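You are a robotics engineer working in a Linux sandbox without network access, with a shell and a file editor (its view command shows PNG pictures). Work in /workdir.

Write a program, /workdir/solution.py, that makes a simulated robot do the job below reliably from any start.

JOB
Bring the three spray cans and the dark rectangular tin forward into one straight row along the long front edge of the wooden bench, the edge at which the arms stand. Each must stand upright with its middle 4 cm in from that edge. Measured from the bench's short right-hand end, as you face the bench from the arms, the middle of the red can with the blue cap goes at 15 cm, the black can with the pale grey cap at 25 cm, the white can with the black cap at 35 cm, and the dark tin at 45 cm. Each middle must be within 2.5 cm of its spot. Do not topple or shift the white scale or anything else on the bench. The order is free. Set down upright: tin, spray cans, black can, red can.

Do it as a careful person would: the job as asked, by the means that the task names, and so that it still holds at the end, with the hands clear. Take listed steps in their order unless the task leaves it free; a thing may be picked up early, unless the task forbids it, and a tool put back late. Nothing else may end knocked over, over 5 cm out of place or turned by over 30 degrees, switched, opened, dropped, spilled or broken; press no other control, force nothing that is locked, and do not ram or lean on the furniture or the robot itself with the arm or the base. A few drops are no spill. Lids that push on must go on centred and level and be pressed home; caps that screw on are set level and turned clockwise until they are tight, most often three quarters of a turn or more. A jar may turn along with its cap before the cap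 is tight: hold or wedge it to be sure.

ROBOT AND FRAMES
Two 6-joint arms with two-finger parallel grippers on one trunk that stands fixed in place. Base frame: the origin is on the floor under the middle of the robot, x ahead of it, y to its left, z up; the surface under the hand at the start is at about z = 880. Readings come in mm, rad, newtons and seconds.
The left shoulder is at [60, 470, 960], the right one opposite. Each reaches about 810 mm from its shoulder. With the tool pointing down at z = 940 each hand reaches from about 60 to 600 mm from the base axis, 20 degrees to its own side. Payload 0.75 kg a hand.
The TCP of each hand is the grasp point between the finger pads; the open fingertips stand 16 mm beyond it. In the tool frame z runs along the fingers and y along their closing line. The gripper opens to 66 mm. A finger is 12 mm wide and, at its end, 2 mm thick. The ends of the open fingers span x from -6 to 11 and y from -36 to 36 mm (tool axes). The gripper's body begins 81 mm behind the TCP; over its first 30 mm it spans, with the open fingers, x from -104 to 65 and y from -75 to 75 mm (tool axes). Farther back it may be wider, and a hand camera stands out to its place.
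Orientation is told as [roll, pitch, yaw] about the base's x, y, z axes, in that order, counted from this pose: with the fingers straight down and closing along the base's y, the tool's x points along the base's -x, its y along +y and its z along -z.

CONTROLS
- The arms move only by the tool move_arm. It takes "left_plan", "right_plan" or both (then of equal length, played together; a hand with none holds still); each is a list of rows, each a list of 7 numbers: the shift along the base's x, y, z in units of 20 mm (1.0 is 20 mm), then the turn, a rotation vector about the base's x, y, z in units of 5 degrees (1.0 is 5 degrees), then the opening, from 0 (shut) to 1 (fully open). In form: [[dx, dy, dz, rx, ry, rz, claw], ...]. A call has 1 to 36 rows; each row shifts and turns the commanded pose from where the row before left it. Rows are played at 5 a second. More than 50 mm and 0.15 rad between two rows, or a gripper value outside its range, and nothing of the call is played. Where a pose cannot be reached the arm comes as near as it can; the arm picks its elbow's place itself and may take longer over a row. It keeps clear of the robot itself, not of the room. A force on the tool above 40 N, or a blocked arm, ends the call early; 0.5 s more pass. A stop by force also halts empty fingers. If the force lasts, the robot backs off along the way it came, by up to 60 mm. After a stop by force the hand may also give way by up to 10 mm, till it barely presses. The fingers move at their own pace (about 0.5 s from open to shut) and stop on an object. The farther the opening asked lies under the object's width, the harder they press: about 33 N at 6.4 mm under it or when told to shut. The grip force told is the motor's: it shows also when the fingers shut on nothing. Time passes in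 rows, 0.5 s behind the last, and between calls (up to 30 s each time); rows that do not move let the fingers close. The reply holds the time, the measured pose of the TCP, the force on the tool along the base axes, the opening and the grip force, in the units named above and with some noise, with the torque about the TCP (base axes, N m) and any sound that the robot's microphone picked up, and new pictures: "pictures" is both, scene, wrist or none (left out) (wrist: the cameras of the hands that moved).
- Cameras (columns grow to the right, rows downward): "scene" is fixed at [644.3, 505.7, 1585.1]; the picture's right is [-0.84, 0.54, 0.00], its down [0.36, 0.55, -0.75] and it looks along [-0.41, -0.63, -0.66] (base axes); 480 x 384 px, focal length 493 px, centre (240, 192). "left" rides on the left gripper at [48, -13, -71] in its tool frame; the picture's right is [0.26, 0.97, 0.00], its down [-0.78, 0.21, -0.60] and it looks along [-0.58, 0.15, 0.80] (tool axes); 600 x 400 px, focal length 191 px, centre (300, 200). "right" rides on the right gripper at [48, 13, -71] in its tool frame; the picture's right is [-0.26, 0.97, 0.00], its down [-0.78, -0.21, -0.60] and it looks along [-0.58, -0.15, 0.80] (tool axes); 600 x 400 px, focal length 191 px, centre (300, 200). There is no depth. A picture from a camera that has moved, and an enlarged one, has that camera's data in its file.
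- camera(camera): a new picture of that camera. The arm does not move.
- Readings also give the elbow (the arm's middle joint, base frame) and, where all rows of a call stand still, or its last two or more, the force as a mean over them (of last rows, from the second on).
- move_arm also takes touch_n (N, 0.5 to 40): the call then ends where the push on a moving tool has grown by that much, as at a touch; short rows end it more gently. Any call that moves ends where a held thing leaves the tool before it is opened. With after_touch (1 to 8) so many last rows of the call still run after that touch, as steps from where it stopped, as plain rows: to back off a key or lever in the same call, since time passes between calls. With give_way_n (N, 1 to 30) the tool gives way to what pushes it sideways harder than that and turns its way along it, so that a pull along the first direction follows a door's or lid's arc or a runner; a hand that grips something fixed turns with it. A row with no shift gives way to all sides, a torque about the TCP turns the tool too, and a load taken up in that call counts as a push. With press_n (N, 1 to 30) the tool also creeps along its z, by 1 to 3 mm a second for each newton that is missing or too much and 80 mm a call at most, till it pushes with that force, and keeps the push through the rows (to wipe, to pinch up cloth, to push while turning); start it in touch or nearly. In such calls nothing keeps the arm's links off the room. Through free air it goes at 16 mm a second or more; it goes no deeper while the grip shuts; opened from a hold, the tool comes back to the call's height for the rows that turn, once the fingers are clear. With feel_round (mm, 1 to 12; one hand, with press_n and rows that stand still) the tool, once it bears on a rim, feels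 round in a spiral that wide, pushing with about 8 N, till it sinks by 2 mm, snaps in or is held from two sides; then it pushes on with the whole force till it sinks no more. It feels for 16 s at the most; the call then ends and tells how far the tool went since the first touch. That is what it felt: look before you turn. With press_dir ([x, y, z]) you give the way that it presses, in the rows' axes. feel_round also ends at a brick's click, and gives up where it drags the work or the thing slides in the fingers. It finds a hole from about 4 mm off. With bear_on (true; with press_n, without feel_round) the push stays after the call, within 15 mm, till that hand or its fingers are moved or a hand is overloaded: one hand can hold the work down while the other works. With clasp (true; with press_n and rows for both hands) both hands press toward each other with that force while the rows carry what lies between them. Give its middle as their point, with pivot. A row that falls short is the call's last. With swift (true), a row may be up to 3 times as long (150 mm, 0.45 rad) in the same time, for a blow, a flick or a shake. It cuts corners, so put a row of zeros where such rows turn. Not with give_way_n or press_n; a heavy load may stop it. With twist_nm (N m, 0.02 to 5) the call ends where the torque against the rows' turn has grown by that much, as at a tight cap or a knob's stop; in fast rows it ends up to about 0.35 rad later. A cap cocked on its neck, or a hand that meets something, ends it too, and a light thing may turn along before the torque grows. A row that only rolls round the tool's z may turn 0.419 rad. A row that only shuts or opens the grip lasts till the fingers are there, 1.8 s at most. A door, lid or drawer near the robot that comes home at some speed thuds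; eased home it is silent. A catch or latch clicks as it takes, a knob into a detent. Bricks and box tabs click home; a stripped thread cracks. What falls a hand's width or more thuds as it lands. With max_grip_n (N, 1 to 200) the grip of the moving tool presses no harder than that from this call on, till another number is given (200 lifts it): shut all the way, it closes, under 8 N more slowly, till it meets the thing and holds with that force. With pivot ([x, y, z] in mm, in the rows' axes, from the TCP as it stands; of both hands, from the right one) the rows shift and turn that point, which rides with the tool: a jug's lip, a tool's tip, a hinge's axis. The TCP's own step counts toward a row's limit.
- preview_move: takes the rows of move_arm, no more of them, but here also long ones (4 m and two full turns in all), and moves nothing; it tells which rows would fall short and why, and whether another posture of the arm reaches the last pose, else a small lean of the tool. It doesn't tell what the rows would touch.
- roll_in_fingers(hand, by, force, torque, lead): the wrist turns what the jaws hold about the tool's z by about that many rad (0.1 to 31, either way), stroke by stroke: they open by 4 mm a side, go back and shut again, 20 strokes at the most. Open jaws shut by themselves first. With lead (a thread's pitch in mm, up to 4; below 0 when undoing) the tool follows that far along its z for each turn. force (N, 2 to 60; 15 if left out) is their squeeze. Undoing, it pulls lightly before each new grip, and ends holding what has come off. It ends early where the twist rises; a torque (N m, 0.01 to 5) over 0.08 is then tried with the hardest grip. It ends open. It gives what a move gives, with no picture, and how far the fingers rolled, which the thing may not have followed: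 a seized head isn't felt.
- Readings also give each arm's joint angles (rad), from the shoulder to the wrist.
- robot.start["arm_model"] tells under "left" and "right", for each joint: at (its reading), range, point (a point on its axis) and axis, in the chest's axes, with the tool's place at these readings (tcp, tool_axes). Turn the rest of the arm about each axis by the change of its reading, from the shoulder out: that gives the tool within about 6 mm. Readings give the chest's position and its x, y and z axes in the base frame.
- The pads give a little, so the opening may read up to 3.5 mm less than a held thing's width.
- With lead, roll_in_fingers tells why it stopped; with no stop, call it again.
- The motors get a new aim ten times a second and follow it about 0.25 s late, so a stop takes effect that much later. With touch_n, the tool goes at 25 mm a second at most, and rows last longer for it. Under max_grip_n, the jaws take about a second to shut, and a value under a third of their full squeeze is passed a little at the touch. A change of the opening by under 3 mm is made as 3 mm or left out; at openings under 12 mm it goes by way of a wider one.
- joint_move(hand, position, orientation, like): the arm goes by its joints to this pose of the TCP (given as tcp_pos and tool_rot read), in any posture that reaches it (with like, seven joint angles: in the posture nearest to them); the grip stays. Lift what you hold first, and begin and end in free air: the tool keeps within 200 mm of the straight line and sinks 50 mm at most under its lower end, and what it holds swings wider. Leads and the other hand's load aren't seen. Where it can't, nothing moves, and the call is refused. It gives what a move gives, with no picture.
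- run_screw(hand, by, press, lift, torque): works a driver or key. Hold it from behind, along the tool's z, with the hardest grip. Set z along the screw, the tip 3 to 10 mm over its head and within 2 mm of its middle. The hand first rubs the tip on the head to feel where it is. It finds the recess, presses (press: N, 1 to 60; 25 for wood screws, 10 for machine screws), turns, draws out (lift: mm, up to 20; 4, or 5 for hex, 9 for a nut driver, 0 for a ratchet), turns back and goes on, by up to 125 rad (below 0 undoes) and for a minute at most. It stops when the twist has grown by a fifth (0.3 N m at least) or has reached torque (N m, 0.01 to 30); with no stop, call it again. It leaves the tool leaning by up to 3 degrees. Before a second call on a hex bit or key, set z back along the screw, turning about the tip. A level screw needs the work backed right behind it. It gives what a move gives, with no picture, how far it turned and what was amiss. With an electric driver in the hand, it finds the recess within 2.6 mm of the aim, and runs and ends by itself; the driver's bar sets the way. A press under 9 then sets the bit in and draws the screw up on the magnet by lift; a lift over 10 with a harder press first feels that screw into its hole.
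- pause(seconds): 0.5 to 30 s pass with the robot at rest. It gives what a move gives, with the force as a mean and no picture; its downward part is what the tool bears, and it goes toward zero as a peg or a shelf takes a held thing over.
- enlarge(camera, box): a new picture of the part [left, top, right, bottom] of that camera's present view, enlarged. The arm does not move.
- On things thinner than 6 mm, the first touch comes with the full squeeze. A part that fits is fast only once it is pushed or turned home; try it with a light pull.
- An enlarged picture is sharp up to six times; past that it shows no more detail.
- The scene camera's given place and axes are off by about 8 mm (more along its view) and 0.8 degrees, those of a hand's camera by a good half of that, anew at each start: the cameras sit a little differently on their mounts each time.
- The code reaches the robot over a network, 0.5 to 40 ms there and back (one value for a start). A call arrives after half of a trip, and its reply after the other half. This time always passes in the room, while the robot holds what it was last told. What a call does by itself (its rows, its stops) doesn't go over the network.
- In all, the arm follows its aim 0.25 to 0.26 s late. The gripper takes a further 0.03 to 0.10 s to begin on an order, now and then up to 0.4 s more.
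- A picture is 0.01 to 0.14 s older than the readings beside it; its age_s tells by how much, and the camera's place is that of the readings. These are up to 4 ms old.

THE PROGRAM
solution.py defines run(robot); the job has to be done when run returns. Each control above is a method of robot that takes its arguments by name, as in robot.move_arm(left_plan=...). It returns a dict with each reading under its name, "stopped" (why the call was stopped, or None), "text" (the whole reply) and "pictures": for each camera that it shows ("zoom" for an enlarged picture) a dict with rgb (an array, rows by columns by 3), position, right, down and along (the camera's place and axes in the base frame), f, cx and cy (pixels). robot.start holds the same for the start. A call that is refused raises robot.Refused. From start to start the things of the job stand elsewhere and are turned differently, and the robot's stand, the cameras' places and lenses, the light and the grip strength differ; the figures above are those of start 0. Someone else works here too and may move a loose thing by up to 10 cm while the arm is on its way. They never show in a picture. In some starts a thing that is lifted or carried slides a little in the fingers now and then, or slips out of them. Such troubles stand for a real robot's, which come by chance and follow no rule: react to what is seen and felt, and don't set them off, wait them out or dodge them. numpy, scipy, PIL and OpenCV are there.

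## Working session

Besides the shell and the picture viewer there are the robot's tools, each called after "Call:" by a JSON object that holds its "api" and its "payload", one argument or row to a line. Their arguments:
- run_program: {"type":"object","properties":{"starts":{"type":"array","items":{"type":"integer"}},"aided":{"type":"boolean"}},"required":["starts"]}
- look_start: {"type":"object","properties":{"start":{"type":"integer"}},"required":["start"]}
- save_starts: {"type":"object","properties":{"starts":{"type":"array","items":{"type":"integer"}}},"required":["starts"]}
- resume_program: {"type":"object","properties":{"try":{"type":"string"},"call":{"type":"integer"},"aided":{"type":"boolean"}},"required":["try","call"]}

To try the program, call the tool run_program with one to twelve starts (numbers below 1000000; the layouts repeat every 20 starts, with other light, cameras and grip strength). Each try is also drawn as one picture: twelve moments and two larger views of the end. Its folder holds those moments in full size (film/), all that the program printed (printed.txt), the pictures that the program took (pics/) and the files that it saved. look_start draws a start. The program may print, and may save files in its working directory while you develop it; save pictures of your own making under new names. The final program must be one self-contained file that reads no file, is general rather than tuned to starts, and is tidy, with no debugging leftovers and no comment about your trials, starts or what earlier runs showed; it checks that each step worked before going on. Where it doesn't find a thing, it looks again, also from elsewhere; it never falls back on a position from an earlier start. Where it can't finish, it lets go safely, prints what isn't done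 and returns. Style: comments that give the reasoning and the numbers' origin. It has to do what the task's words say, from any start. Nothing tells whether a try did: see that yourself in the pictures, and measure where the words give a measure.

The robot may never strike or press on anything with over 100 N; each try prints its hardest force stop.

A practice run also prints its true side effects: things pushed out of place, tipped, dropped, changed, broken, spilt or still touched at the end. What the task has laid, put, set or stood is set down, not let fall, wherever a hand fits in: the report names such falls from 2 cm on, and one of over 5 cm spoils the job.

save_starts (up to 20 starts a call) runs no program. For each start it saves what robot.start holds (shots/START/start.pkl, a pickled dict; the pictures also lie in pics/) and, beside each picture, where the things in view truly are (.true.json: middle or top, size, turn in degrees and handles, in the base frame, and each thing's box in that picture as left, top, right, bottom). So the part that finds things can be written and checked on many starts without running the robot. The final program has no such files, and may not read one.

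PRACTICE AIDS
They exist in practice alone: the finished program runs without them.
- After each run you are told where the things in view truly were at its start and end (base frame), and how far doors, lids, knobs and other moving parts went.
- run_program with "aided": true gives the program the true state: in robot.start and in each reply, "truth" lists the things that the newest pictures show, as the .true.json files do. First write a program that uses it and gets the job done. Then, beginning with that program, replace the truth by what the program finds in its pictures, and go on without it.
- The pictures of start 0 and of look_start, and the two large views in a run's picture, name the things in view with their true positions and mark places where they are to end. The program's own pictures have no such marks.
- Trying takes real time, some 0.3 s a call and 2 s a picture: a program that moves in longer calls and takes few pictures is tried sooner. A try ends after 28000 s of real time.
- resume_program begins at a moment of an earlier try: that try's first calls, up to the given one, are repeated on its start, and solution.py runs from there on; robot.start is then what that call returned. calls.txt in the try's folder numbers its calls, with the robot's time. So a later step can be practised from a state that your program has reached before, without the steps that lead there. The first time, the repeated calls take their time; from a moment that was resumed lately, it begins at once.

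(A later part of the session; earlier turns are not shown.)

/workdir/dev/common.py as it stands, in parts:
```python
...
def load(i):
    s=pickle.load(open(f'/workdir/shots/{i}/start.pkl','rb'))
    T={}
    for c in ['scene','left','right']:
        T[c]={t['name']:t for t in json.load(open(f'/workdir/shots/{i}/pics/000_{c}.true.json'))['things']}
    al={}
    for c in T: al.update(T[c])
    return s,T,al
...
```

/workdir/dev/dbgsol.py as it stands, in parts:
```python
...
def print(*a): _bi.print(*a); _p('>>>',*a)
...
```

```bash
cd /workdir/dev; cat p7_job.py; cat footer.py
```

```text
# ---------------------------------------------------------------------------
# The job.
# ---------------------------------------------------------------------------

ALLOWED_MISS = 25.0
GOOD_ENOUGH = 14.0  # mm from a spot; leaves twice what the cameras err by
MOST_ROUNDS = 24
CARRY_STEP = 45.0  # mm between two looks at a carried thing
LEAST_GRIP_DEPTH = 13.0  # with less of a thing above the TCP it is set down and gripped anew

# Places (inward, along) over the bench from which the right and the left hand look.
LOOKOUTS = [((-20, 140), (-20, 500)), ((100, 50), (100, 420)), ((-40, 280), (110, 700))]
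LOOKOUT_HEIGHT = 310.0


class Job:
    def __init__(self, robot):
        self.robot, self.layout = robot, Layout()
        self.right, self.left = self.arms = [Arm(robot, "right"), Arm(robot, "left")]
        picture = robot.start["pictures"]["scene"]
        self.scene = Frame(picture["position"], camera_axes(picture).T, spread(6.0, 6.0, 0.5, 0.5))
        self.held, self.in_hand = None, None  # a thing, and its foot and axes in the tool frame

    # -- looking --

    def other(self, arm):
        return self.left if arm is self.right else self.right

    def picture(self, camera):
        return self.robot.camera(camera=camera)["pictures"][camera]

    def scene_view(self, picture):
        return View(picture, self.scene, np.zeros(3), np.eye(3), self.left.screens() + self.right.screens())

    def look(self, arms, scene=False):
        """Update the layout and the arms' errors from new pictures; returns the bodies seen."""
        layout, held = self.layout, self.held
        views = [arm.view(self.picture(arm.side), self.other(arm)) for arm in arms]
        checked = [thing for thing in layout.things if thing is not held]
        if held:
            self.ride(views[0].carrier)
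        for view in views:
            layout.locate(view, held)
        if scene:
            views.append(self.scene_view(self.picture("scene")))
            checked.append(layout.scale)  # close up, its straight edges fit in many places
        seen = layout.update(views, checked, held)
        for arm, view in zip(arms, views):
            arm.learn(view.carrier)
        if held:
            hand = views[0].carrier
            self.ride(hand)
            if layout.follow(held, views):
                seen.add(held)
                self.in_hand = (hand.to_local(held.p), hand.R.T @ held.R)
        return seen

    def ride(self, hand):
        self.held.p, self.held.R = hand.to_base(self.in_hand[0]), hand.R @ self.in_hand[1]

    def rest(self, arm):
        """Draw an arm back before its own shoulder, out of the other's and the scene camera's way."""
        place = arm.shoulder + (190, 0, 230)
        if np.linalg.norm(arm.p - place) > 40:
            arm.travel(place, 0.0, 20 * DEG)

    def overlook(self, lookouts):
        """Take both hands high over the bench; the one that is farther out makes way first."""
        pairs = sorted(zip(self.arms, lookouts), key=lambda pair: -abs(pair[0].p[1] - pair[0].shoulder[1]))
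        for arm, (inward, along) in pairs:
            with contextlib.suppress(Setback):  # a view from nearly there serves as well
                arm.travel(self.layout.bench.to_base((inward, along, LOOKOUT_HEIGHT)), 0.0, 5 * DEG)

    def measure_bench(self):
        """Find the bench and the things, and with them the errors of all three cameras."""
        layout, bench, first = self.layout, self.layout.bench, self.robot.start["pictures"]
        bench.p[:2] = self.right.shoulder[:2] + (240, 120)  # until it is seen, this only aims the cameras
        views = [self.scene_view(first["scene"])]
        for body in layout.bodies:
            layout.search(body, views)
        layout.refine(views)
        for lookouts in LOOKOUTS + LOOKOUTS:
            self.overlook(lookouts)
            views = []
            for arm in self.arms:
                picture = self.picture(arm.side)
                arm.calibrate_camera([first[arm.side], picture], layout.rng)
                views.append(arm.view(picture, self.other(arm)))
                layout.locate(views[-1])
            views.append(self.scene_view(self.picture("scene")))
            for body in layout.known():
                body.believe(UNBOUND)
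            layout.update(views, layout.loose)
            # The scene camera sees the bench's end from afar, so the right hand has to confirm it.
            if bench.known and support(views[:1], bench, layout.bodies) >= CONVINCING:
                for arm, view in zip(self.arms, views):
                    arm.learn(view.carrier)
                self.scene.believe(spread(1.0, 1.0, 0.05, 0.05))
                return True
            layout.search(bench, views[:1]) or layout.search(bench, views[1:])
        bench.known = False
        return False

    def survey(self):
        """Look the bench over, from further places for as long as a thing is not confirmed."""
        layout, seen = self.layout, set()
        for lookouts in LOOKOUTS:
            self.overlook(lookouts)
            seen = {body for body in seen if body.known} | self.look(self.arms, scene=True)
            if seen >= set(layout.loose):
                return
        for arm in self.arms:
            self.rest(arm)
        seen |= self.look([], scene=True)
        for thing in layout.things:
            thing.known &= thing in seen

    def watch(self, bodies):
        """A check that none of these bodies has left the place where it stands now."""
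        places = {body: body.p for body in bodies if body.known}

        def check():
            for body, place in places.items():
                if not body.known or np.linalg.norm(body.p - place) > 10:
                    raise Setback(f"the {body.name} is not where it was")
        return check

    # -- handling --

    def approach(self, plan):
        """Bring the open fingers round the thing's top, looking on the way; returns their azimuth."""
        arm, thing, azimuth = plan.arm, plan.thing, plan.pick
        nothing_moved = self.watch(self.layout.loose)

        def station(back):
            R = tool_axes(azimuth, plan.tilt)
            return grip_place(thing.p, thing, R) - back * R[:, 2], R

        def sideways_error(scene=False):
            nonlocal azimuth
            seen = self.look([arm], scene)
            nothing_moved()
            if thing not in seen:
                thing.known = False
                raise Setback(f"the {thing.name} is not seen well")
            if thing.symmetry:
                azimuth += (thing.yaw - azimuth + np.pi / 2) % np.pi - np.pi / 2
            return abs((station(0)[0] - arm.p) @ arm.R[:, 1])

        self.rest(self.other(arm))
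        arm.travel(station(FAR)[0], azimuth, plan.tilt)
        sideways_error(scene=True)
        arm.move([station(FAR), station(NEAR)], 80.0)
        # The widest can leaves 5 mm to each finger; half of that may be used up before going in.
        for _ in range(4):
            arm.settle(*station(NEAR), 2.0)
            if sideways_error() < 2.5:
                break
        else:
            raise Setback(f"the hand does not come into line with the {thing.name}")
        try:
            for back in (NEAR / 2, 0):
                arm.move([station(back)], 50.0, onward=True)
                sideways_error()
            if np.linalg.norm(station(0)[0] - arm.p) > 4:
                arm.settle(*station(0), 4.0, 2)
                sideways_error()
            if np.linalg.norm(station(0)[0] - arm.p) > 10:
                raise Setback(f"the fingers did not get round the {thing.name}")
        except Setback:
            arm.withdraw(FAR)
            raise
        return azimuth

    @staticmethod
    def gripping(arm, thing):
        """The opening reads up to 3.5 mm less than the width of what is held."""
        return -7 < arm.opening - thing.size[1] < 4

    def grip(self, arm, thing):
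        """Shut the fingers, and note how the thing sits in them while it still stands upright."""
        arm.set_grip(0.0)
        thing.believe(STANDING)
        if not (self.gripping(arm, thing) and thing in self.look([arm])):
            arm.set_grip(1.0)
            arm.withdraw(FAR)
            thing.known = False
            raise Setback(f"the fingers did not close on the {thing.name}")
        self.held, self.in_hand = thing, ((thing.p - arm.p) @ arm.R, arm.R.T @ thing.R)

    def upright_pose(self, foot, R):
        """The hand's pose, with axes near R, at which the held thing stands upright at `foot`."""
        offset, axes = self.in_hand
        R = Rotation.align_vectors([UP], [R @ axes[:, 2]])[0].as_matrix() @ R
        return foot - R @ offset, R

    def carry(self, plan, azimuth):
        """Lift the gripped thing and take it along the way, checking the grip at every step."""
        arm, thing = plan.arm, plan.thing
        nothing_moved = self.watch(body for body in self.layout.loose if body is not thing)

        def check(scene=False):
            if not self.gripping(arm, thing):
                raise Setback(f"the {thing.name} has slipped out")
            seen = self.look([arm], scene)
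            nothing_moved()
            offset, axes = self.in_hand
            if thing not in seen or thing.size[2] + offset @ axes[:, 2] < LEAST_GRIP_DEPTH or thing.lean > 10 * DEG:
                raise Setback(f"the {thing.name} has slid in the fingers")

        arm.settle(arm.p + UP * LIFT, arm.R, 5.0)
        check(scene=True)
        # A turn of the hand counts as a way of 100 mm a radian.
        steps = int(max(distances_along(plan.way)[-1], 100 * abs(plan.place - azimuth)) // CARRY_STEP) + 1
        feet = resample(plan.way, 2 * steps + 1) + UP * LIFT
        axes = tool_axes(np.linspace(azimuth, plan.place, len(feet)), plan.tilt)
        for k in range(1, len(feet), 2):
            arm.move([self.upright_pose(feet[j], axes[j]) for j in (k, k + 1)], 60.0, onward=True)
            check(scene=k % 4 == 3)
        for _ in range(3):
            if np.linalg.norm((arm.to_base(self.in_hand[0]) - feet[-1])[:2]) > 6:
                arm.move([self.upright_pose(feet[-1], axes[-1])], 60.0, onward=True)

    def set_down(self, arm):
        """Stand the held thing on the bench where it is now; let go once it is seen to stand."""
        thing = self.held
        for _ in range(4):
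            if not self.gripping(arm, thing):
                break
            with contextlib.suppress(Setback):  # a stop here means that the foot has met the bench
                foot = np.r_[arm.to_base(self.in_hand[0])[:2], BENCH_Z + 3]
                arm.move([self.upright_pose(foot, arm.R)], 30.0, onward=True)
                arm.touch_down()
            # The slimmest can falls over from a lean of 13 degrees.
            if thing not in self.look([arm]) or (thing.lean < 5 * DEG and thing.p[2] < BENCH_Z + 6):
                break
        thing.put(np.r_[arm.to_base(self.in_hand[0])[:2], BENCH_Z], turn(UP * thing.yaw), FOUND)
        self.held = None
        arm.set_grip(1.0)
        arm.withdraw(FAR)
        thing.known = thing in self.look([arm], scene=True)

    def transfer(self, plan):
        azimuth = self.approach(plan)
        self.grip(plan.arm, plan.thing)
        try:
            self.carry(plan, azimuth)
        finally:
            self.set_down(plan.arm)

    def waiting(self):
        return [thing for thing in self.layout.things if self.layout.miss(thing) > GOOD_ENOUGH]

    def next_round(self):
        """Move one thing, or check the finished row. False if nothing is left that can be done."""
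        if not self.waiting() or not all(body.known for body in self.layout.loose):
            self.survey()
        waiting = [thing for thing in self.waiting() if thing.known]
        if waiting:
            plan = plan_next(self.layout, self.arms, waiting)
            if plan.thing is None:
                print("No hand has room to move what is left.")
                return False
            self.transfer(plan)
            return True
        before = self.waiting()
        for arm in self.arms:
            self.rest(arm)
        self.look([], scene=True)
        return self.waiting() != before

    def work(self):
        if not self.measure_bench():
            print("The bench's front edge and right-hand end were not found.")
            return
        for _ in range(MOST_ROUNDS):
            try:
                if not self.next_round():
                    return
            except (Setback, self.robot.Refused) as setback:
                print(f"Planning anew: {setback}.")
        for arm in self.arms:
            with contextlib.suppress(Setback):
                self.rest(arm)

    def report(self):
        layout = self.layout
        for thing in layout.things:
            if not (thing.known and layout.bench.known):
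                print(f"Not done: the {thing.name} was not found standing on the bench.")
            else:
                state = "Done" if layout.miss(thing) <= ALLOWED_MISS else "Not done"
                print(f"{state}: the {thing.name} stands {layout.miss(thing):.0f} mm from its spot.")


def run(robot):
    job = Job(robot)
    job.work()
    job.report()


# ---- development only ----
import pickle as _pk, time as _tm, traceback as _tb, builtins as _bi, io as _io
_NM={'red can':'leak finder can','black can':'cutting oil can','white can':'primer spray can','tin':'chalk line tin','scale':'parts scale'}
_run=run
_F=_io.StringIO()
def _p(*a): _bi.print(*a,file=_F)
def print(*a): _bi.print(*a); _p('>>>',*a)
def _s(v): return '['+','.join(str(int(round(x))) for x in v)+']'
def _strip(r):
    r=dict(r); r['pictures']={c:{k:v for k,v in p.items() if k!='rgb'} for c,p in r.get('pictures',{}).items()}; return r
class _Rec:
    def __init__(s,robot): s.r=robot; s.start=robot.start; s.Refused=robot.Refused; s.log=[('start',{},_strip(robot.start))]; s.truth={}; s.clock=0; s.take(robot.start)
    def take(s,r):
        s.clock=r.get('clock',s.clock)
        for t in r.get('truth',[]): s.truth[t['name']]=t
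    def __getattr__(s,n):
        def f(**k):
            r=getattr(s.r,n)(**k); s.log.append((n,k,_strip(r))); s.take(r)
            if n=='move_arm':
                for h in ('left','right'):
                    if h+'_plan' in k:
                        P=np.array(k[h+'_plan']); ex=[l for l in r['text'].split('\n') if not l.startswith(('left_','right_','clock','chest')) and 'allow a turn' not in l]
                        _p(f"   #{len(s.log)-1} t{r['clock']} {h[0]} n{len(P)} d{_s(P[:,:3].sum(0)*20)} at{_s(r[h+'_tcp_pos'])} F{_s(r[h+'_wrist_force'])} w{r[h+'_gripper_width']}",{a:b for a,b in k.items() if 'plan' not in a and a!='pictures'} or '',ex or '')
            return r
        return f
_STATES=[]
def _state(job):
    fr=lambda f:{k:v for k,v in vars(f).items() if k in('p','R','p0','R0','doubt','known')}
    return dict(bodies={b.name:fr(b) for b in job.layout.bodies},scene=fr(job.scene),arms=[{k:v for k,v in vars(a).items() if k!='robot'} for a in job.arms],held=job.held and job.held.name,in_hand=job.in_hand)
def _line(self,views,n,t0):
    o=''
    for b in self.loose:
        t=_R.truth.get(_NM[b.name]); e=''
        if t and b.known: e=_s(b.middle-t['centre'])
        if b.known: e+=(f"L{np.degrees(b.lean):.0f}/{t['tilt'] if t else ''}" if b.lean>.01 or (t and t['tilt']) else '')+(f"z{b.p[2]-880:.0f}/{t['centre'][2]-880-b.size[2]/2 if t else 0:.0f}" if abs(b.p[2]-880)>1.4 else '')
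        o+=f" {b.name[:3]}{'' if b.known else '?'} {support(views,b,self.bodies):.2f}{e}"
    _p(f" LOOK#{n} {len(views)}v b{support(views,self.bench,self.bodies):.2f}{o}",*[_s(np.r_[v.carrier.drift()[:3],np.degrees(v.carrier.drift()[3:])]) for v in views if v.size[0]==600],f"{_tm.process_time()-t0:.1f}s")
    if globals().get('_HOOK'): _HOOK(self,views,n)
def _wrap():
    up=Layout.update; lk=Job.look; inside=[]
    def update(self,views,*a,**k):
        t0=_tm.process_time(); seen=up(self,views,*a,**k); self._views=views
        if not inside: _line(self,views,len(_R.log)-1,t0)
        return seen
    def look(self,arms,scene=False):
        t0=_tm.process_time(); st=_state(self); st.update(first=len(_R.log),sides=[a.side for a in arms],with_scene=scene)
        inside.append(1); ih=self.in_hand; seen=lk(self,arms,scene); inside.pop(); st['n']=len(_R.log)-1; st['after']=_state(self); _STATES.append(st)
        _line(self.layout,self.layout._views,st['n'],t0)
        if self.held and (self.held not in seen or np.abs(ih[0]-self.in_hand[0]).max()>.1): _p('     HELD',self.held in seen,'moved',_s(self.in_hand[0]-ih[0]),f"{np.degrees(np.linalg.norm(turn_between(ih[1],self.in_hand[1]))):.0f}deg")
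        return seen
    Layout.update=update; Job.look=look
    tr=Job.transfer
    def transfer(self,p):
        _p(f"PLAN {p.thing.name} {p.arm.side} cost {p.cost:.1f} tilt {p.tilt/DEG:.0f} az {p.pick/DEG:.0f}->{p.place/DEG:.0f} way {p.way[:,:2].round().astype(int).tolist()} bench {self.layout.bench.p.round(1)}")
        return tr(self,p)
    Job.transfer=transfer
_wrap()
def run(robot):
    global _R
    _R=_Rec(robot)
    try: _run(_R)
    except Exception: print(_tb.format_exc()); raise
    finally:
        if type(robot).__name__!='Replay':
            _pk.dump(_R.log,open('log.pkl','wb')); _pk.dump(_STATES,open('states.pkl','wb')); open('dbg.txt','w').write(_F.getvalue())
```

Call:
{"api": "run_program", "payload": {
  "starts": [10,12,13,14,15,16,17,18],
  "aided": true
}}

```text
start 10: the program ran to its end; ended at 197 s after 183 calls; force stops 0; side effects: none; picture: runs/010_start10/film.png
truly, at the start (base frame, mm): chalk line tin middle [404.0, 191.0, 937.0], turned -100.0 degrees; primer spray can middle [412.0, -163.0, 975.0], turned -55.0 degrees; cutting oil can middle [477.0, -252.0, 970.0], turned -5.0 degrees; leak finder can middle [441.0, -381.0, 965.0], turned -112.0 degrees; scale tare button middle [425.0, -30.0, 919.0], slid to -0.0 (shut 0.0, open 4.0); parts scale middle [500.0, 30.0, 900.0], turned -90.0 degrees; outlet tester middle [624.0, 230.0, 1020.0], turned -90.0 degrees
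truly, at the end (base frame, mm): chalk line tin middle [296.0, 40.0, 937.0], turned -84.0 degrees; island north edge top [330.0, 750.0, 880.0], turned 90.0 degrees; primer spray can middle [292.0, -43.0, 975.0], turned -55.0 degrees; cutting oil can middle [290.0, -149.0, 970.0], turned -5.0 degrees; leak finder can middle [293.0, -248.0, 965.0], turned -112.0 degrees; ground fault test button middle [641.0, 378.0, 1025.0], slid to -0.0 (shut 0.0, open 4.0); ground fault reset button middle [641.0, 342.0, 1025.0], slid to -0.0 (shut 0.0, open 4.0)
truly, parts that move: scale tare button slides from 0 (shut) to 4 (open) mm: -0 at the start, -0 to -0 on the way, -0 at the end; ground fault reset button slides from 0 (shut) to 4 (open) mm: -0 at the start, -0 to -0 on the way, -0 at the end; ground fault test button slides from 0 (shut) to 4 (open) mm: -0 at the start, -0 to -0 on the way, -0 at the end; fuses drawer slides from 0 (shut) to 270 (open) mm: 0 at the start, 0 to 0 on the way, 0 at the end; test pump lever turns from 0 (shut) to 28 (open) degrees: -0 at the start, -0 to -0 on the way, -0 at the end
Planning anew: the black can has slid in the fingers.
Done: the red can stands 3 mm from its spot.
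Done: the black can stands 1 mm from its spot.
Done: the white can stands 7 mm from its spot.
Done: the tin stands 11 mm from its spot.

start 12: the program ran to its end; ended at 174 s after 157 calls; force stops 0; side effects: none; picture: runs/010_start12/film.png
truly, at the start (base frame, mm): chalk line tin middle [399.0, 216.0, 937.0], turned -11.0 degrees; primer spray can middle [423.0, -113.0, 975.0], turned 92.0 degrees; cutting oil can middle [455.0, -226.0, 970.0], turned 155.0 degrees; leak finder can middle [421.0, -310.0, 965.0], turned 52.0 degrees; scale tare button middle [425.0, -30.0, 919.0], slid to -0.0 (shut 0.0, open 4.0); parts scale middle [500.0, 30.0, 900.0], turned -90.0 degrees; outlet tester middle [624.0, 230.0, 1020.0], turned -90.0 degrees
truly, at the end (base frame, mm): chalk line tin middle [291.0, 46.0, 937.0], turned -86.0 degrees; island north edge top [330.0, 750.0, 880.0], turned 90.0 degrees; primer spray can middle [292.0, -42.0, 975.0], turned 91.0 degrees; cutting oil can middle [291.0, -149.0, 970.0], turned 154.0 degrees; leak finder can middle [287.0, -251.0, 965.0], turned 52.0 degrees; print button middle [458.0, 705.0, 934.0], slid to -0.0 (shut 0.0, open 4.0); label printer plug middle [636.0, 570.0, 1020.0], turned -90.0 degrees; label printer cord middle [565.0, 594.0, 918.0]; ground fault test button middle [641.0, 378.0, 1025.0], slid to -0.0 (shut 0.0, open 4.0); ground fault reset button middle [641.0, 342.0, 1025.0], slid to -0.0 (shut 0.0, open 4.0)
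truly, parts that move: scale tare button slides from 0 (shut) to 4 (open) mm: -0 at the start, -0 to -0 on the way, -0 at the end; print button slides from 0 (shut) to 4 (open) mm: -0 at the start, -0 to -0 on the way, -0 at the end; ground fault test button slides from 0 (shut) to 4 (open) mm: -0 at the start, -0 to -0 on the way, -0 at the end; ground fault reset button slides from 0 (shut) to 4 (open) mm: -0 at the start, -0 to -0 on the way, -0 at the end; fuses drawer slides from 0 (shut) to 270 (open) mm: 0 at the start, 0 to 0 on the way, 0 at the end; label printer lid turns from 0 (shut) to 95 (open) degrees: -0 at the start, -0 to -0 on the way, -0 at the end
Done: the red can stands 4 mm from its spot.
Done: the black can stands 1 mm from its spot.
Done: the white can stands 8 mm from its spot.
Done: the tin stands 3 mm from its spot.

start 13: the program ran to its end; ended at 188 s after 167 calls; force stops 0; side effects: none; picture: runs/010_start13/film.png
truly, at the start (base frame, mm): chalk line tin middle [370.0, 271.0, 937.0], turned 86.0 degrees; primer spray can middle [426.0, -135.0, 975.0], turned -58.0 degrees; cutting oil can middle [459.0, -224.0, 970.0], turned 23.0 degrees; leak finder can middle [424.0, -322.0, 965.0], turned -126.0 degrees; scale tare button middle [425.0, 20.0, 919.0], slid to -0.0 (shut 0.0, open 4.0); parts scale middle [500.0, 80.0, 900.0], turned -90.0 degrees; outlet tester middle [624.0, 280.0, 1020.0], turned -90.0 degrees
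truly, at the end (base frame, mm): chalk line tin middle [293.0, 91.0, 937.0], turned 87.0 degrees; island north edge top [330.0, 800.0, 880.0], turned 90.0 degrees; primer spray can middle [283.0, -1.0, 975.0], turned -24.0 degrees; cutting oil can middle [290.0, -98.0, 970.0], turned 23.0 degrees; leak finder can middle [291.0, -200.0, 965.0], turned -122.0 degrees; ground fault test button middle [641.0, 428.0, 1025.0], slid to -0.0 (shut 0.0, open 4.0); ground fault reset button middle [641.0, 392.0, 1025.0], slid to -0.0 (shut 0.0, open 4.0); print button middle [458.0, 755.0, 934.0], slid to -0.0 (shut 0.0, open 4.0); label printer plug middle [636.0, 620.0, 1020.0], turned -90.0 degrees; outlet tester middle [624.0, 280.0, 1020.0], turned -90.0 degrees; label printer cord middle [565.0, 644.0, 918.0]
truly, parts that move: scale tare button slides from 0 (shut) to 4 (open) mm: -0 at the start, -0 to -0 on the way, -0 at the end; ground fault test button slides from 0 (shut) to 4 (open) mm: -0 at the start, -0 to -0 on the way, -0 at the end; ground fault reset button slides from 0 (shut) to 4 (open) mm: -0 at the start, -0 to -0 on the way, -0 at the end; print button slides from 0 (shut) to 4 (open) mm: -0 at the start, -0 to -0 on the way, -0 at the end; test pump lever turns from 0 (shut) to 28 (open) degrees: -0 at the start, -0 to -0 on the way, -0 at the end
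Done: the red can stands 1 mm from its spot.
Done: the black can stands 3 mm from its spot.
Done: the white can stands 8 mm from its spot.
Done: the tin stands 8 mm from its spot.

start 14: the program ran to its end; ended at 167 s after 155 calls; force stops 0; side effects: none; picture: runs/010_start14/film.png
truly, at the start (base frame, mm): chalk line tin middle [363.0, 196.0, 937.0], turned 85.0 degrees; primer spray can middle [409.0, -116.0, 975.0], turned -126.0 degrees; cutting oil can middle [486.0, -250.0, 970.0], turned 71.0 degrees; leak finder can middle [414.0, -356.0, 965.0], turned 109.0 degrees; scale tare button middle [425.0, -30.0, 919.0], slid to -0.0 (shut 0.0, open 4.0); parts scale middle [500.0, 30.0, 900.0], turned -90.0 degrees; outlet tester middle [624.0, 230.0, 1020.0], turned -90.0 degrees
truly, at the end (base frame, mm): chalk line tin middle [295.0, 39.0, 937.0], turned 84.0 degrees; island north edge top [330.0, 750.0, 880.0], turned 90.0 degrees; primer spray can middle [292.0, -46.0, 975.0], turned -125.0 degrees; cutting oil can middle [287.0, -149.0, 970.0], turned 83.0 degrees; leak finder can middle [292.0, -246.0, 965.0], turned 109.0 degrees; print button middle [458.0, 705.0, 934.0], slid to -0.0 (shut 0.0, open 4.0); label printer plug middle [636.0, 570.0, 1020.0], turned -90.0 degrees; label printer cord middle [565.0, 594.0, 918.0]; ground fault test button middle [641.0, 378.0, 1025.0], slid to -0.0 (shut 0.0, open 4.0); ground fault reset button middle [641.0, 342.0, 1025.0], slid to -0.0 (shut 0.0, open 4.0)
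truly, parts that move: scale tare button slides from 0 (shut) to 4 (open) mm: -0 at the start, -0 to -0 on the way, -0 at the end; ground fault reset button slides from 0 (shut) to 4 (open) mm: -0 at the start, -0 to -0 on the way, -0 at the end; fuses drawer slides from 0 (shut) to 270 (open) mm: 0 at the start, 0 to 0 on the way, 0 at the end; ground fault test button slides from 0 (shut) to 4 (open) mm: -0 at the start, -0 to -0 on the way, -0 at the end; test pump lever turns from 0 (shut) to 28 (open) degrees: -0 at the start, -0 to -0 on the way, -0 at the end; print button slides from 0 (shut) to 4 (open) mm: -0 at the start, -0 to -0 on the way, -0 at the end
Done: the red can stands 4 mm from its spot.
Done: the black can stands 2 mm from its spot.
Done: the white can stands 6 mm from its spot.
Done: the tin stands 11 mm from its spot.

start 15: the program ran to its end; ended at 183 s after 157 calls; force stops 0; side effects: none; picture: runs/010_start15/film.png
truly, at the start (base frame, mm): chalk line tin middle [450.0, 222.0, 937.0], turned 14.0 degrees; island north edge top [380.0, 800.0, 880.0], turned 90.0 degrees; primer spray can middle [451.0, -97.0, 975.0], turned -91.0 degrees; cutting oil can middle [514.0, -192.0, 970.0], turned -112.0 degrees; leak finder can middle [480.0, -280.0, 965.0], turned 90.0 degrees; scale tare button middle [475.0, 20.0, 919.0], slid to -0.0 (shut 0.0, open 4.0); parts scale middle [550.0, 80.0, 900.0], turned -90.0 degrees; outlet tester middle [674.0, 280.0, 1020.0], turned -90.0 degrees
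truly, at the end (base frame, mm): chalk line tin middle [340.0, 92.0, 937.0], turned -92.0 degrees; island north edge top [380.0, 800.0, 880.0], turned 90.0 degrees; primer spray can middle [340.0, 4.0, 975.0], turned -92.0 degrees; cutting oil can middle [337.0, -101.0, 970.0], turned -37.0 degrees; leak finder can middle [342.0, -198.0, 965.0], turned 90.0 degrees
truly, parts that move: scale tare button slides from 0 (shut) to 4 (open) mm: -0 at the start, -0 to -0 on the way, -0 at the end; ground fault reset button slides from 0 (shut) to 4 (open) mm: -0 at the start, -0 to -0 on the way, -0 at the end; ground fault test button slides from 0 (shut) to 4 (open) mm: -0 at the start, -0 to -0 on the way, -0 at the end; fuses drawer slides from 0 (shut) to 270 (open) mm: 0 at the start, 0 to 0 on the way, 0 at the end
Done: the red can stands 2 mm from its spot.
Done: the black can stands 4 mm from its spot.
Done: the white can stands 3 mm from its spot.
Done: the tin stands 9 mm from its spot.

start 16: the program ran to its end; ended at 205 s after 184 calls; force stops 0; side effects: none; picture: runs/010_start16/film.png
truly, at the start (base frame, mm): chalk line tin middle [383.0, 264.0, 937.0], turned 7.0 degrees; primer spray can middle [425.0, -75.0, 975.0], turned 71.0 degrees; cutting oil can middle [474.0, -201.0, 970.0], turned 25.0 degrees; leak finder can middle [409.0, -292.0, 965.0], turned 80.0 degrees; scale tare button middle [425.0, 20.0, 919.0], slid to -0.0 (shut 0.0, open 4.0); parts scale middle [500.0, 80.0, 900.0], turned -90.0 degrees; outlet tester middle [624.0, 280.0, 1020.0], turned -90.0 degrees
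truly, at the end (base frame, mm): chalk line tin middle [293.0, 98.0, 937.0], turned -83.0 degrees; island north edge top [330.0, 800.0, 880.0], turned 90.0 degrees; primer spray can middle [291.0, 10.0, 975.0], turned 72.0 degrees; cutting oil can middle [288.0, -101.0, 970.0], turned 25.0 degrees; leak finder can middle [289.0, -199.0, 965.0], turned 79.0 degrees; ground fault test button middle [641.0, 428.0, 1025.0], slid to -0.0 (shut 0.0, open 4.0); ground fault reset button middle [641.0, 392.0, 1025.0], slid to -0.0 (shut 0.0, open 4.0); print button middle [458.0, 755.0, 934.0], slid to -0.0 (shut 0.0, open 4.0); label printer plug middle [636.0, 620.0, 1020.0], turned -90.0 degrees; outlet tester middle [624.0, 280.0, 1020.0], turned -90.0 degrees; label printer cord middle [565.0, 644.0, 918.0]
truly, parts that move: scale tare button slides from 0 (shut) to 4 (open) mm: -0 at the start, -0 to -0 on the way, -0 at the end; ground fault reset button slides from 0 (shut) to 4 (open) mm: -0 at the start, -0 to -0 on the way, -0 at the end; ground fault test button slides from 0 (shut) to 4 (open) mm: -0 at the start, -0 to -0 on the way, -0 at the end; fuses drawer slides from 0 (shut) to 270 (open) mm: 0 at the start, 0 to 0 on the way, 0 at the end; print button slides from 0 (shut) to 4 (open) mm: -0 at the start, -0 to -0 on the way, -0 at the end; test pump lever turns from 0 (shut) to 28 (open) degrees: -0 at the start, -0 to -0 on the way, -0 at the end
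Planning anew: the tin has slid in the fingers.
Done: the red can stands 1 mm from its spot.
Done: the black can stands 3 mm from its spot.
Done: the white can stands 10 mm from its spot.
Done: the tin stands 2 mm from its spot.

start 17: the program ran to its end; ended at 170 s after 158 calls; force stops 0; side effects: none; picture: runs/010_start17/film.png
truly, at the start (base frame, mm): chalk line tin middle [380.0, 191.0, 937.0], turned 103.0 degrees; primer spray can middle [410.0, -207.0, 975.0], turned -85.0 degrees; cutting oil can middle [490.0, -230.0, 970.0], turned 90.0 degrees; leak finder can middle [415.0, -371.0, 965.0], turned 79.0 degrees; scale tare button middle [425.0, -30.0, 919.0], slid to -0.0 (shut 0.0, open 4.0); parts scale middle [500.0, 30.0, 900.0], turned -90.0 degrees; outlet tester middle [624.0, 230.0, 1020.0], turned -90.0 degrees
truly, at the end (base frame, mm): chalk line tin middle [293.0, 41.0, 937.0], turned 87.0 degrees; island north edge top [330.0, 750.0, 880.0], turned 90.0 degrees; primer spray can middle [292.0, -48.0, 975.0], turned -85.0 degrees; cutting oil can middle [285.0, -145.0, 970.0], turned 90.0 degrees; leak finder can middle [289.0, -248.0, 965.0], turned 80.0 degrees; print button middle [458.0, 705.0, 934.0], slid to -0.0 (shut 0.0, open 4.0); label printer plug middle [636.0, 570.0, 1020.0], turned -90.0 degrees; ground fault test button middle [641.0, 378.0, 1025.0], slid to -0.0 (shut 0.0, open 4.0); ground fault reset button middle [641.0, 342.0, 1025.0], slid to -0.0 (shut 0.0, open 4.0); label printer lid middle [528.0, 750.0, 964.0], turned to -0.0 degrees (shut 0.0, open 95.0)
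truly, parts that move: scale tare button slides from 0 (shut) to 4 (open) mm: -0 at the start, -0 to -0 on the way, -0 at the end; ground fault reset button slides from 0 (shut) to 4 (open) mm: -0 at the start, -0 to -0 on the way, -0 at the end; fuses drawer slides from 0 (shut) to 270 (open) mm: 0 at the start, 0 to 0 on the way, 0 at the end; test pump lever turns from 0 (shut) to 28 (open) degrees: -0 at the start, -0 to -0 on the way, -0 at the end; ground fault test button slides from 0 (shut) to 4 (open) mm: -0 at the start, -0 to -0 on the way, -0 at the end; print button slides from 0 (shut) to 4 (open) mm: -0 at the start, -0 to -0 on the way, -0 at the end; label printer lid turns from 0 (shut) to 95 (open) degrees: -0 at the start, -0 to -0 on the way, -0 at the end
Done: the red can stands 2 mm from its spot.
Done: the black can stands 6 mm from its spot.
Done: the white can stands 2 mm from its spot.
Done: the tin stands 10 mm from its spot.

start 18: the program ran to its end; ended at 182 s after 165 calls; force stops 0; side effects: none; picture: runs/010_start18/film.png
truly, at the start (base frame, mm): chalk line tin middle [395.0, 216.0, 937.0], turned -1.0 degrees; primer spray can middle [409.0, -130.0, 975.0], turned 83.0 degrees; cutting oil can middle [498.0, -257.0, 970.0], turned -100.0 degrees; leak finder can middle [423.0, -315.0, 965.0], turned -171.0 degrees; scale tare button middle [425.0, 20.0, 919.0], slid to -0.0 (shut 0.0, open 4.0); parts scale middle [500.0, 80.0, 900.0], turned -90.0 degrees; outlet tester middle [624.0, 280.0, 1020.0], turned -90.0 degrees
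truly, at the end (base frame, mm): chalk line tin middle [295.0, 93.0, 937.0], turned -91.0 degrees; island north edge top [330.0, 800.0, 880.0], turned 90.0 degrees; primer spray can middle [289.0, 4.0, 975.0], turned 83.0 degrees; cutting oil can middle [291.0, -99.0, 970.0], turned -100.0 degrees; leak finder can middle [291.0, -200.0, 965.0], turned -172.0 degrees; ground fault test button middle [641.0, 428.0, 1025.0], slid to -0.0 (shut 0.0, open 4.0); ground fault reset button middle [641.0, 392.0, 1025.0], slid to -0.0 (shut 0.0, open 4.0); print button middle [458.0, 755.0, 934.0], slid to -0.0 (shut 0.0, open 4.0); label printer plug middle [636.0, 620.0, 1020.0], turned -90.0 degrees; outlet tester middle [624.0, 280.0, 1020.0], turned -90.0 degrees; label printer cord middle [565.0, 644.0, 918.0]
truly, parts that move: scale tare button slides from 0 (shut) to 4 (open) mm: -0 at the start, -0 to -0 on the way, -0 at the end; ground fault test button slides from 0 (shut) to 4 (open) mm: -0 at the start, -0 to -0 on the way, -0 at the end; ground fault reset button slides from 0 (shut) to 4 (open) mm: -0 at the start, -0 to -0 on the way, -0 at the end; test pump lever turns from 0 (shut) to 28 (open) degrees: -0 at the start, -0 to -0 on the way, -0 at the end; print button slides from 0 (shut) to 4 (open) mm: -0 at the start, -0 to -0 on the way, -0 at the end
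Done: the red can stands 3 mm from its spot.
Done: the black can stands 2 mm from its spot.
Done: the white can stands 2 mm from its spot.
Done: the tin stands 9 mm from its spot.
```

```bash
cd /workdir; cat > dev/scan.py <<'E'
import pickle,sys,glob,numpy as np
NM=['leak finder can','cutting oil can','primer spray can','chalk line tin','parts scale']
for d in sorted(sum([glob.glob('/workdir/runs/'+a+'*') for a in sys.argv[1:]],[])):
    try: log=pickle.load(open(d+'/log.pkl','rb'))
    except Exception: continue
    last={}; out=[]
    for i,(n,k,r) in enumerate(log):
        for t in r.get('truth',[]):
            if t['name'] not in NM: continue
            c=np.array(t['centre'],float)
            near=min(np.linalg.norm((np.array(r[h+'_tcp_pos'])-c)[:2]) for h in('left','right'))
            shut=min(r['left_gripper_width'],r['right_gripper_width'])<60
            if t['name'] in last:
                j,c0,near0=last[t['name']]
                if np.linalg.norm(c-c0)>4 and not(shut and near<40) and not near0<40: out.append(f"{t['name']} #{j}->{i} {c0}->{c}")
            last[t['name']]=(i,c,near)
    print(d.split('/')[-1],out)
E
python3 dev/scan.py 008 009 010; grep -h -A0 "HELD\|>>> Plan" runs/010_*/dbg.txt | head -50
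```

```text
     HELD True moved [11,0,15] 0deg
--
>>> Planning anew: the black can has slid in the fingers.
--
     HELD True moved [8,2,14] 0deg
--
     HELD True moved [4,0,9] 0deg
--
>>> Planning anew: the tin has slid in the fingers.Traceback (most recent call last):
  File "/workdir/dev/scan.py", line 11, in <module>
    near=min(np.linalg.norm((np.array(r[h+'_tcp_pos'])-c)[:2]) for h in('left','right'))
  File "/workdir/dev/scan.py", line 11, in <genexpr>
    near=min(np.linalg.norm((np.array(r[h+'_tcp_pos'])-c)[:2]) for h in('left','right'))
                                      ~^^^^^^^^^^^^^^
KeyError: 'left_tcp_pos'
```

```bash
cd /workdir; grep -v "^   #" runs/010_start10/dbg.txt | cut -c1-220 | sed -n 1,90p
```

```text
 LOOK#5 3v b0.85 red 0.77[-4,-4,0] bla 0.77[-3,-3,0] whi 0.71[-3,-3,0] tin 0.68[-5,-1,0] sca 0.88[-4,-2,1] [3,-4,0,-2,-1,3] [-2,-2,0,-1,-1,0] 0.3s
PLAN tin left cost 1.8 tilt 25 az -100->-85 way [[399, 190], [365, 188], [335, 168], [315, 128], [315, 108], [285, 48]] bench [ 245.7 -402.5  880. ]
 LOOK#9 2v b0.79 red 0.67[-3,-4,0] bla 0.73[-4,-3,0] whi 0.77[-4,-4,0] tin 0.76[-4,-1,0] sca 0.85[-4,-2,1] [-2,-2,-3,0,0,0] 0.4s
 LOOK#14 1v b0.77 red 0.00[-3,-4,0] bla 0.51[-4,-3,0] whi 0.83[-4,-4,0] tin 0.88[-4,-2,0] sca 0.73[-4,-2,1] [-1,1,0,0,0,0] 0.2s
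 LOOK#16 1v b0.80 red 0.00[-3,-4,0] bla 0.59[-4,-2,0] whi 0.83[-4,-5,0] tin 0.89[-4,-2,0] sca 0.64[-4,-2,1] [0,0,1,0,0,0] 0.2s
 LOOK#18 1v b0.29 red 0.00[-3,-4,0] bla 0.64[-4,-2,0] whi 0.73[-3,-5,0] tin 0.76[-5,-2,0] sca 0.32[-4,-2,1] [-1,0,0,0,0,0] 0.2s
 LOOK#20 1v b0.00 red 0.00[-3,-4,0] bla 0.59[-4,-2,0] whi 0.75[-3,-4,0] tin 0.74[-5,-2,-1] sca 0.37[-4,-2,1] [0,0,0,0,0,0] 0.3s
 LOOK#26 2v b0.80 red 0.67[-4,-4,0] bla 0.76[-4,-3,0] whi 0.72[-4,-4,0] tin 0.73[-6,-3,-2]z19/20 sca 0.87[-4,-2,1] [0,0,-1,0,0,0] 0.5s
 LOOK#28 1v b0.00 red 0.00[-4,-4,0] bla 0.50[-3,-3,0] whi 0.67[-5,-4,0] tin 0.72[-6,-2,0]L2/1z28/28 sca 0.59[-4,-2,1] [0,0,1,0,0,0] 0.3s
 LOOK#31 2v b0.81 red 0.67[-4,-4,0] bla 0.76[-4,-3,0] whi 0.73[-4,-4,0] tin 0.72[-6,-3,-1]z21/22 sca 0.89[-4,-2,1] [0,0,0,0,0,0] 0.4s
 LOOK#33 1v b0.00 red 0.43[-4,-4,0] bla 0.48[-4,-3,0] whi 0.75[-4,-4,0] tin 0.72[-6,-2,2]L1/2z30/28 sca 0.70[-4,-2,1] [0,0,0,0,0,0] 0.3s
 LOOK#36 2v b0.82 red 0.72[-4,-4,0] bla 0.77[-4,-3,0] whi 0.75[-4,-4,0] tin 0.48[-8,3,3]L1/1z17/14 sca 0.90[-4,-2,1] [-1,4,-1,0,0,0] 0.4s
 LOOK#38 1v b0.20 red 0.66[-5,-4,0] bla 0.31[-3,-3,0] whi 0.75[-4,-3,0] tin 0.52[-6,1,4]L0/1z23/18 sca 0.61[-4,-2,1] [2,-2,2,0,0,0] 0.3s
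 LOOK#41 1v b0.28 red 0.67[-4,-4,0] bla 0.15[-3,-3,0] whi 0.74[-4,-2,0] tin 0.56[-5,-1,5]L2/1z5/0 sca 0.28[-4,-2,1] [0,-1,1,0,0,0] 0.3s
 LOOK#45 2v b0.81 red 0.70[-3,-3,0] bla 0.74[-4,-3,0] whi 0.82[-3,-3,0] tin 0.88[-5,-1,0] sca 0.89[-4,-2,1] [1,2,0,0,0,0] 0.3s
PLAN white can right cost 0.6 tilt 25 az 30->30 way [[409, -166], [385, -142], [365, -132], [285, -52]] bench [ 245.7 -402.4  880. ]
 LOOK#49 2v b0.82 red 0.73[-4,-3,0] bla 0.76[-3,-3,0] whi 0.82[-4,-3,0] tin 0.61[-5,-2,0] sca 0.89[-4,-2,1] [-3,1,0,-1,0,1] 0.4s
 LOOK#54 1v b0.00 red 0.52[-4,-3,0] bla 0.72[-3,-3,0] whi 0.83[-4,-3,0] tin 0.62[-4,-2,0] sca 0.53[-4,-2,1] [0,2,-1,0,0,0] 0.3s
 LOOK#56 1v b0.00 red 0.06[-4,-4,0] bla 0.73[-3,-3,0] whi 0.84[-4,-3,0] tin 0.14[-4,-2,0] sca 0.51[-4,-2,1] [0,0,0,0,0,0] 0.3s
 LOOK#58 1v b0.00 red 0.00[-4,-4,0] bla 0.76[-3,-3,0] whi 0.85[-4,-3,0] tin 0.00[-4,-2,0] sca 0.41[-4,-2,1] [0,0,0,0,0,0] 0.3s
 LOOK#60 1v b0.00 red 0.00[-4,-4,0] bla 0.77[-3,-3,0] whi 0.85[-4,-3,0] tin 0.00[-4,-2,0] sca 0.43[-4,-2,1] [0,0,0,0,0,0] 0.2s
 LOOK#64 2v b0.73 red 0.08[-4,-4,0] bla 0.76[-4,-3,0] whi 0.84[-6,-4,1]L1/0z17/16 tin 0.54[-5,-2,0] sca 0.88[-4,-2,1] [-2,-1,1,0,0,0] 0.5s
 LOOK#66 1v b0.00 red 0.00[-4,-4,0] bla 0.76[-3,-4,0] whi 0.82[-5,-4,1]L0/1z21/20 tin 0.64[-4,-2,0] sca 0.55[-4,-2,1] [2,0,0,0,0,-1] 0.3s
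 LOOK#69 2v b0.74 red 0.69[-4,-4,0] bla 0.80[-3,-4,0] whi 0.67[-5,-4,1]L0/1z15/14 tin 0.84[-5,-2,0] sca 0.88[-4,-2,1] [0,1,0,0,0,0] 0.5s
 LOOK#71 1v b0.84 red 0.00[-4,-4,0] bla 0.78[-3,-4,0] whi 0.62[-5,-4,1]L1/2z31/30 tin 0.73[-5,-2,0] sca 0.38[-4,-2,1] [0,0,1,0,0,0] 0.4s
 LOOK#74 2v b0.84 red 0.67[-3,-4,0] bla 0.73[-3,-4,0] whi 0.76[-5,-4,2]L0/1z19/17 tin 0.65[-5,-2,0] sca 0.89[-4,-2,1] [0,1,0,0,0,0] 0.5s
 LOOK#77 1v b0.56 red 0.00[-3,-4,0] bla 0.65[-3,-4,0] whi 0.77[-4,-2,1]L2/0z2/0 tin 0.46[-4,-2,0] sca 0.00[-4,-2,1] [-1,0,0,0,0,0] 0.3s
 LOOK#81 2v b0.88 red 0.70[-3,-4,0] bla 0.78[-4,-4,0] whi 0.82[-5,-3,0] tin 0.68[-5,-4,0] sca 0.89[-4,-2,1] [2,-1,-1,0,0,-1] 0.4s
PLAN black can right cost 0.7 tilt 25 az 30->30 way [[473, -256], [285, -152]] bench [ 245.7 -402.3  880. ]
 LOOK#84 2v b0.82 red 0.82[-4,-3,0] bla 0.73[-3,-3,0] whi 0.61[-6,-3,0] tin 0.54[-5,-3,0] sca 0.88[-4,-2,1] [-2,-1,-3,-2,1,0] 0.3s
 LOOK#87 1v b0.00 red 0.62[-3,-3,0] bla 0.69[-3,-3,0] whi 0.00[-6,-3,0] tin 0.00[-5,-3,0] sca 0.57[-4,-2,1] [0,0,-1,0,0,1] 0.2s
 LOOK#89 1v b0.00 red 0.00[-3,-3,0] bla 0.75[-3,-4,0] whi 0.00[-6,-3,0] tin 0.00[-5,-3,0] sca 0.49[-4,-2,1] [0,0,0,0,0,0] 0.2s
 LOOK#91 1v b0.00 red 0.00[-3,-3,0] bla 0.66[-3,-4,0] whi 0.00[-6,-3,0] tin 0.00[-5,-3,0] sca 0.41[-4,-2,1] [-1,0,0,0,0,0] 0.2s
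 LOOK#93 1v b0.00 red 0.00[-3,-3,0] bla 0.64[-3,-4,0] whi 0.00[-6,-3,0] tin 0.00[-5,-3,0] sca 0.44[-4,-2,1] [0,0,0,0,0,0] 0.2s
 LOOK#97 2v b0.80 red 0.14[-3,-3,0] bla 0.82[-3,-4,0] whi 0.65[-6,-4,0] tin 0.54[-5,-2,0] sca 0.89[-4,-2,1] [1,-1,0,0,0,0] 0.4s
     HELD True moved [11,0,15] 0deg
 LOOK#100 1v b0.00 red 0.00[-3,-3,0] bla 0.82[-3,-3,0]L1/0 whi 0.00[-6,-4,0] tin 0.00[-5,-2,0] sca 0.50[-4,-2,1] [-1,0,0,0,0,0] 0.2s
 LOOK#104 2v b0.82 red 0.72[-3,-3,0] bla 0.73[-3,-3,0] whi 0.65[-6,-3,0] tin 0.54[-5,-2,0] sca 0.88[-4,-2,1] [2,0,0,0,0,-1] 0.3s
>>> Planning anew: the black can has slid in the fingers.
PLAN black can right cost 0.7 tilt 25 az 30->30 way [[475, -255], [285, -152]] bench [ 245.8 -402.5  880. ]
 LOOK#107 2v b0.82 red 0.69[-4,-3,0] bla 0.71[-3,-4,0] whi 0.67[-6,-3,0] tin 0.54[-5,-2,0] sca 0.89[-4,-2,1] [0,0,1,0,0,0] 0.3s
 LOOK#110 1v b0.00 red 0.52[-3,-3,0] bla 0.73[-3,-4,0] whi 0.00[-6,-3,0] tin 0.00[-5,-2,0] sca 0.55[-4,-2,1] [0,0,-1,0,0,1] 0.2s
 LOOK#112 1v b0.00 red 0.00[-3,-3,0] bla 0.75[-3,-4,0] whi 0.00[-6,-3,0] tin 0.00[-5,-2,0] sca 0.52[-4,-2,1] [-1,0,1,0,0,0] 0.2s
 LOOK#114 1v b0.00 red 0.00[-3,-3,0] bla 0.68[-3,-4,0] whi 0.00[-6,-3,0] tin 0.00[-5,-2,0] sca 0.40[-4,-2,1] [-1,1,0,0,0,0] 0.2s
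 LOOK#116 1v b0.00 red 0.00[-3,-3,0] bla 0.61[-3,-4,0] whi 0.00[-6,-3,0] tin 0.00[-5,-2,0] sca 0.46[-4,-1,1] [0,0,0,0,0,0] 0.2s
 LOOK#120 2v b0.80 red 0.14[-3,-3,0] bla 0.72[-3,-4,-1]z18/19 whi 0.65[-6,-4,0] tin 0.54[-5,-2,0] sca 0.89[-4,-1,1] [0,0,0,0,0,0] 0.4s
 LOOK#122 1v b0.00 red 0.48[-5,-4,0] bla 0.72[-5,-5,1]L1/1z16/15 whi 0.00[-6,-4,0] tin 0.00[-5,-2,0] sca 0.59[-4,-1,1] [-2,0,1,0,0,0] 0.3s
 LOOK#125 2v b0.76 red 0.61[-5,-4,0] bla 0.62[-7,-6,1]L1/1z23/22 whi 0.67[-6,-3,0] tin 0.54[-5,-2,0] sca 0.88[-4,-2,1] [-1,-1,1,0,-1,0] 0.5s
 LOOK#127 1v b0.00 red 0.65[-4,-6,0] bla 0.60[-6,-5,0]L1/1z22/22 whi 0.61[-5,-3,0] tin 0.00[-5,-2,0] sca 0.51[-4,-2,1] [1,1,0,0,-1,-1] 0.4s
 LOOK#130 2v b0.79 red 0.78[-4,-4,0] bla 0.60[-4,-4,0]z22/22 whi 0.81[-6,-4,0] tin 0.54[-5,-2,0] sca 0.89[-4,-2,1] [2,0,1,0,0,0] 0.5s
 LOOK#132 1v b0.82 red 0.70[-4,-4,0] bla 0.52[-5,-6,1]z21/20 whi 0.74[-6,-3,0] tin 0.37[-4,-2,0] sca 0.18[-4,-2,1] [0,0,1,0,0,0] 0.4s
 LOOK#135 1v b0.85 red 0.67[-4,-4,0] bla 0.50[-4,-5,0]L1/0 whi 0.77[-5,-3,0] tin 0.00[-4,-2,0] sca 0.14[-4,-2,1] [0,0,0,0,0,0] 0.4s
 LOOK#139 2v b0.90 red 0.87[-4,-4,0] bla 0.68[-5,-3,0] whi 0.70[-5,-2,0] tin 0.54[-4,-3,0] sca 0.89[-4,-2,1] [2,1,0,0,0,-1] 0.4s
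PLAN red can right cost 0.9 tilt 25 az 45->45 way [[437, -385], [426, -362], [366, -302], [285, -252]] bench [ 245.7 -402.5  880. ]
 LOOK#142 2v b0.82 red 0.74[-3,-2,0] bla 0.67[-6,-2,0] whi 0.63[-5,-3,0] tin 0.54[-6,-2,0] sca 0.87[-4,-1,1] [-6,-1,-4,-2,2,0] 0.4s
 LOOK#145 1v b0.00 red 0.71[-4,-2,0] bla 0.66[-5,-2,0] whi 0.58[-4,-1,0] tin 0.52[-5,-2,0] sca 0.46[-4,-2,1] [0,1,-1,0,0,1] 0.3s
 LOOK#147 1v b0.00 red 0.72[-4,-2,0] bla 0.63[-5,-1,0] whi 0.57[-4,0,0] tin 0.00[-5,-2,0] sca 0.44[-4,-2,1] [1,0,0,0,0,0] 0.2s
 LOOK#149 1v b0.00 red 0.67[-3,-2,0] bla 0.51[-5,0,0] whi 0.48[-5,0,0] tin 0.08[-5,-2,0] sca 0.40[-4,-2,1] [0,1,0,0,0,0] 0.2s
 LOOK#151 1v b0.00 red 0.68[-3,-2,0] bla 0.53[-5,1,0] whi 0.47[-5,0,0] tin 0.00[-5,-2,0] sca 0.38[-4,-1,1] [0,1,0,0,0,0] 0.2s
 LOOK#156 2v b0.82 red 0.68[-4,-1,1]L1/0z18/17 bla 0.67[-5,-3,0] whi 0.56[-6,-1,0] tin 0.54[-5,-2,0] sca 0.88[-4,-1,1] [0,1,1,0,0,0] 0.5s
 LOOK#158 1v b0.00 red 0.63[-5,-1,1]L1/1z26/25 bla 0.55[-5,-4,0] whi 0.47[-3,-1,0] tin 0.48[-5,-2,0] sca 0.65[-4,-1,1] [-1,0,0,0,-1,0] 0.3s
 LOOK#161 2v b0.81 red 0.64[-5,-2,1]L2/1z22/21 bla 0.65[-5,-3,0] whi 0.65[-5,-3,0] tin 0.54[-5,-2,0] sca 0.89[-4,-1,1] [-1,-2,1,1,-1,0] 0.5s
 LOOK#163 1v b0.72 red 0.63[-6,-3,1]z20/19 bla 0.61[-6,-2,0] whi 0.00[-5,-3,0] tin 0.00[-5,-2,0] sca 0.21[-4,-1,1] [1,-1,1,0,0,0] 0.4s
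 LOOK#166 2v b0.90 red 0.62[-5,-3,1]z22/21 bla 0.64[-6,-2,0] whi 0.61[-6,-3,0] tin 0.54[-5,-2,0] sca 0.88[-4,-1,1] [2,-1,0,0,0,0] 0.5s
 LOOK#168 1v b0.91 red 0.57[-4,-4,0]L1/1z21/21 bla 0.61[-5,-2,0] whi 0.60[-6,-3,0] tin 0.00[-5,-2,0] sca 0.08[-4,-1,1] [2,1,0,0,0,0] 0.4s
 LOOK#171 1v b0.92 red 0.55[-4,-2,0]L2/0 bla 0.65[-5,-2,0] whi 0.50[-6,-3,0] tin 0.00[-5,-2,0] sca 0.14[-4,-1,1] [-1,0,0,0,0,0] 0.4s
 LOOK#175 2v b0.86 red 0.68[-4,-3,0] bla 0.68[-5,-2,0] whi 0.65[-6,-3,0] tin 0.54[-5,-2,0] sca 0.87[-4,-1,1] [2,-1,0,0,0,-1] 0.4s
 LOOK#180 3v b0.86 red 0.69[-5,-4,0] bla 0.77[-5,-3,0] whi 0.81[-5,-2,0] tin 0.54[-5,-2,0] sca 0.89[-4,-1,1] [2,0,2,1,-2,-2] [2,-1,0,-1,0,0] 0.6s
 LOOK#183 1v b0.82 red 0.67[-5,-4,0] bla 0.64[-5,-3,0] whi 0.61[-6,-3,0] tin 0.54[-5,-2,0] sca 0.88[-4,-1,1] 0.1s
>>> Done: the red can stands 3 mm from its spot.
>>> Done: the black can stands 1 mm from its spot.
>>> Done: the white can stands 7 mm from its spot.
>>> Done: the tin stands 11 mm from its spot.
```

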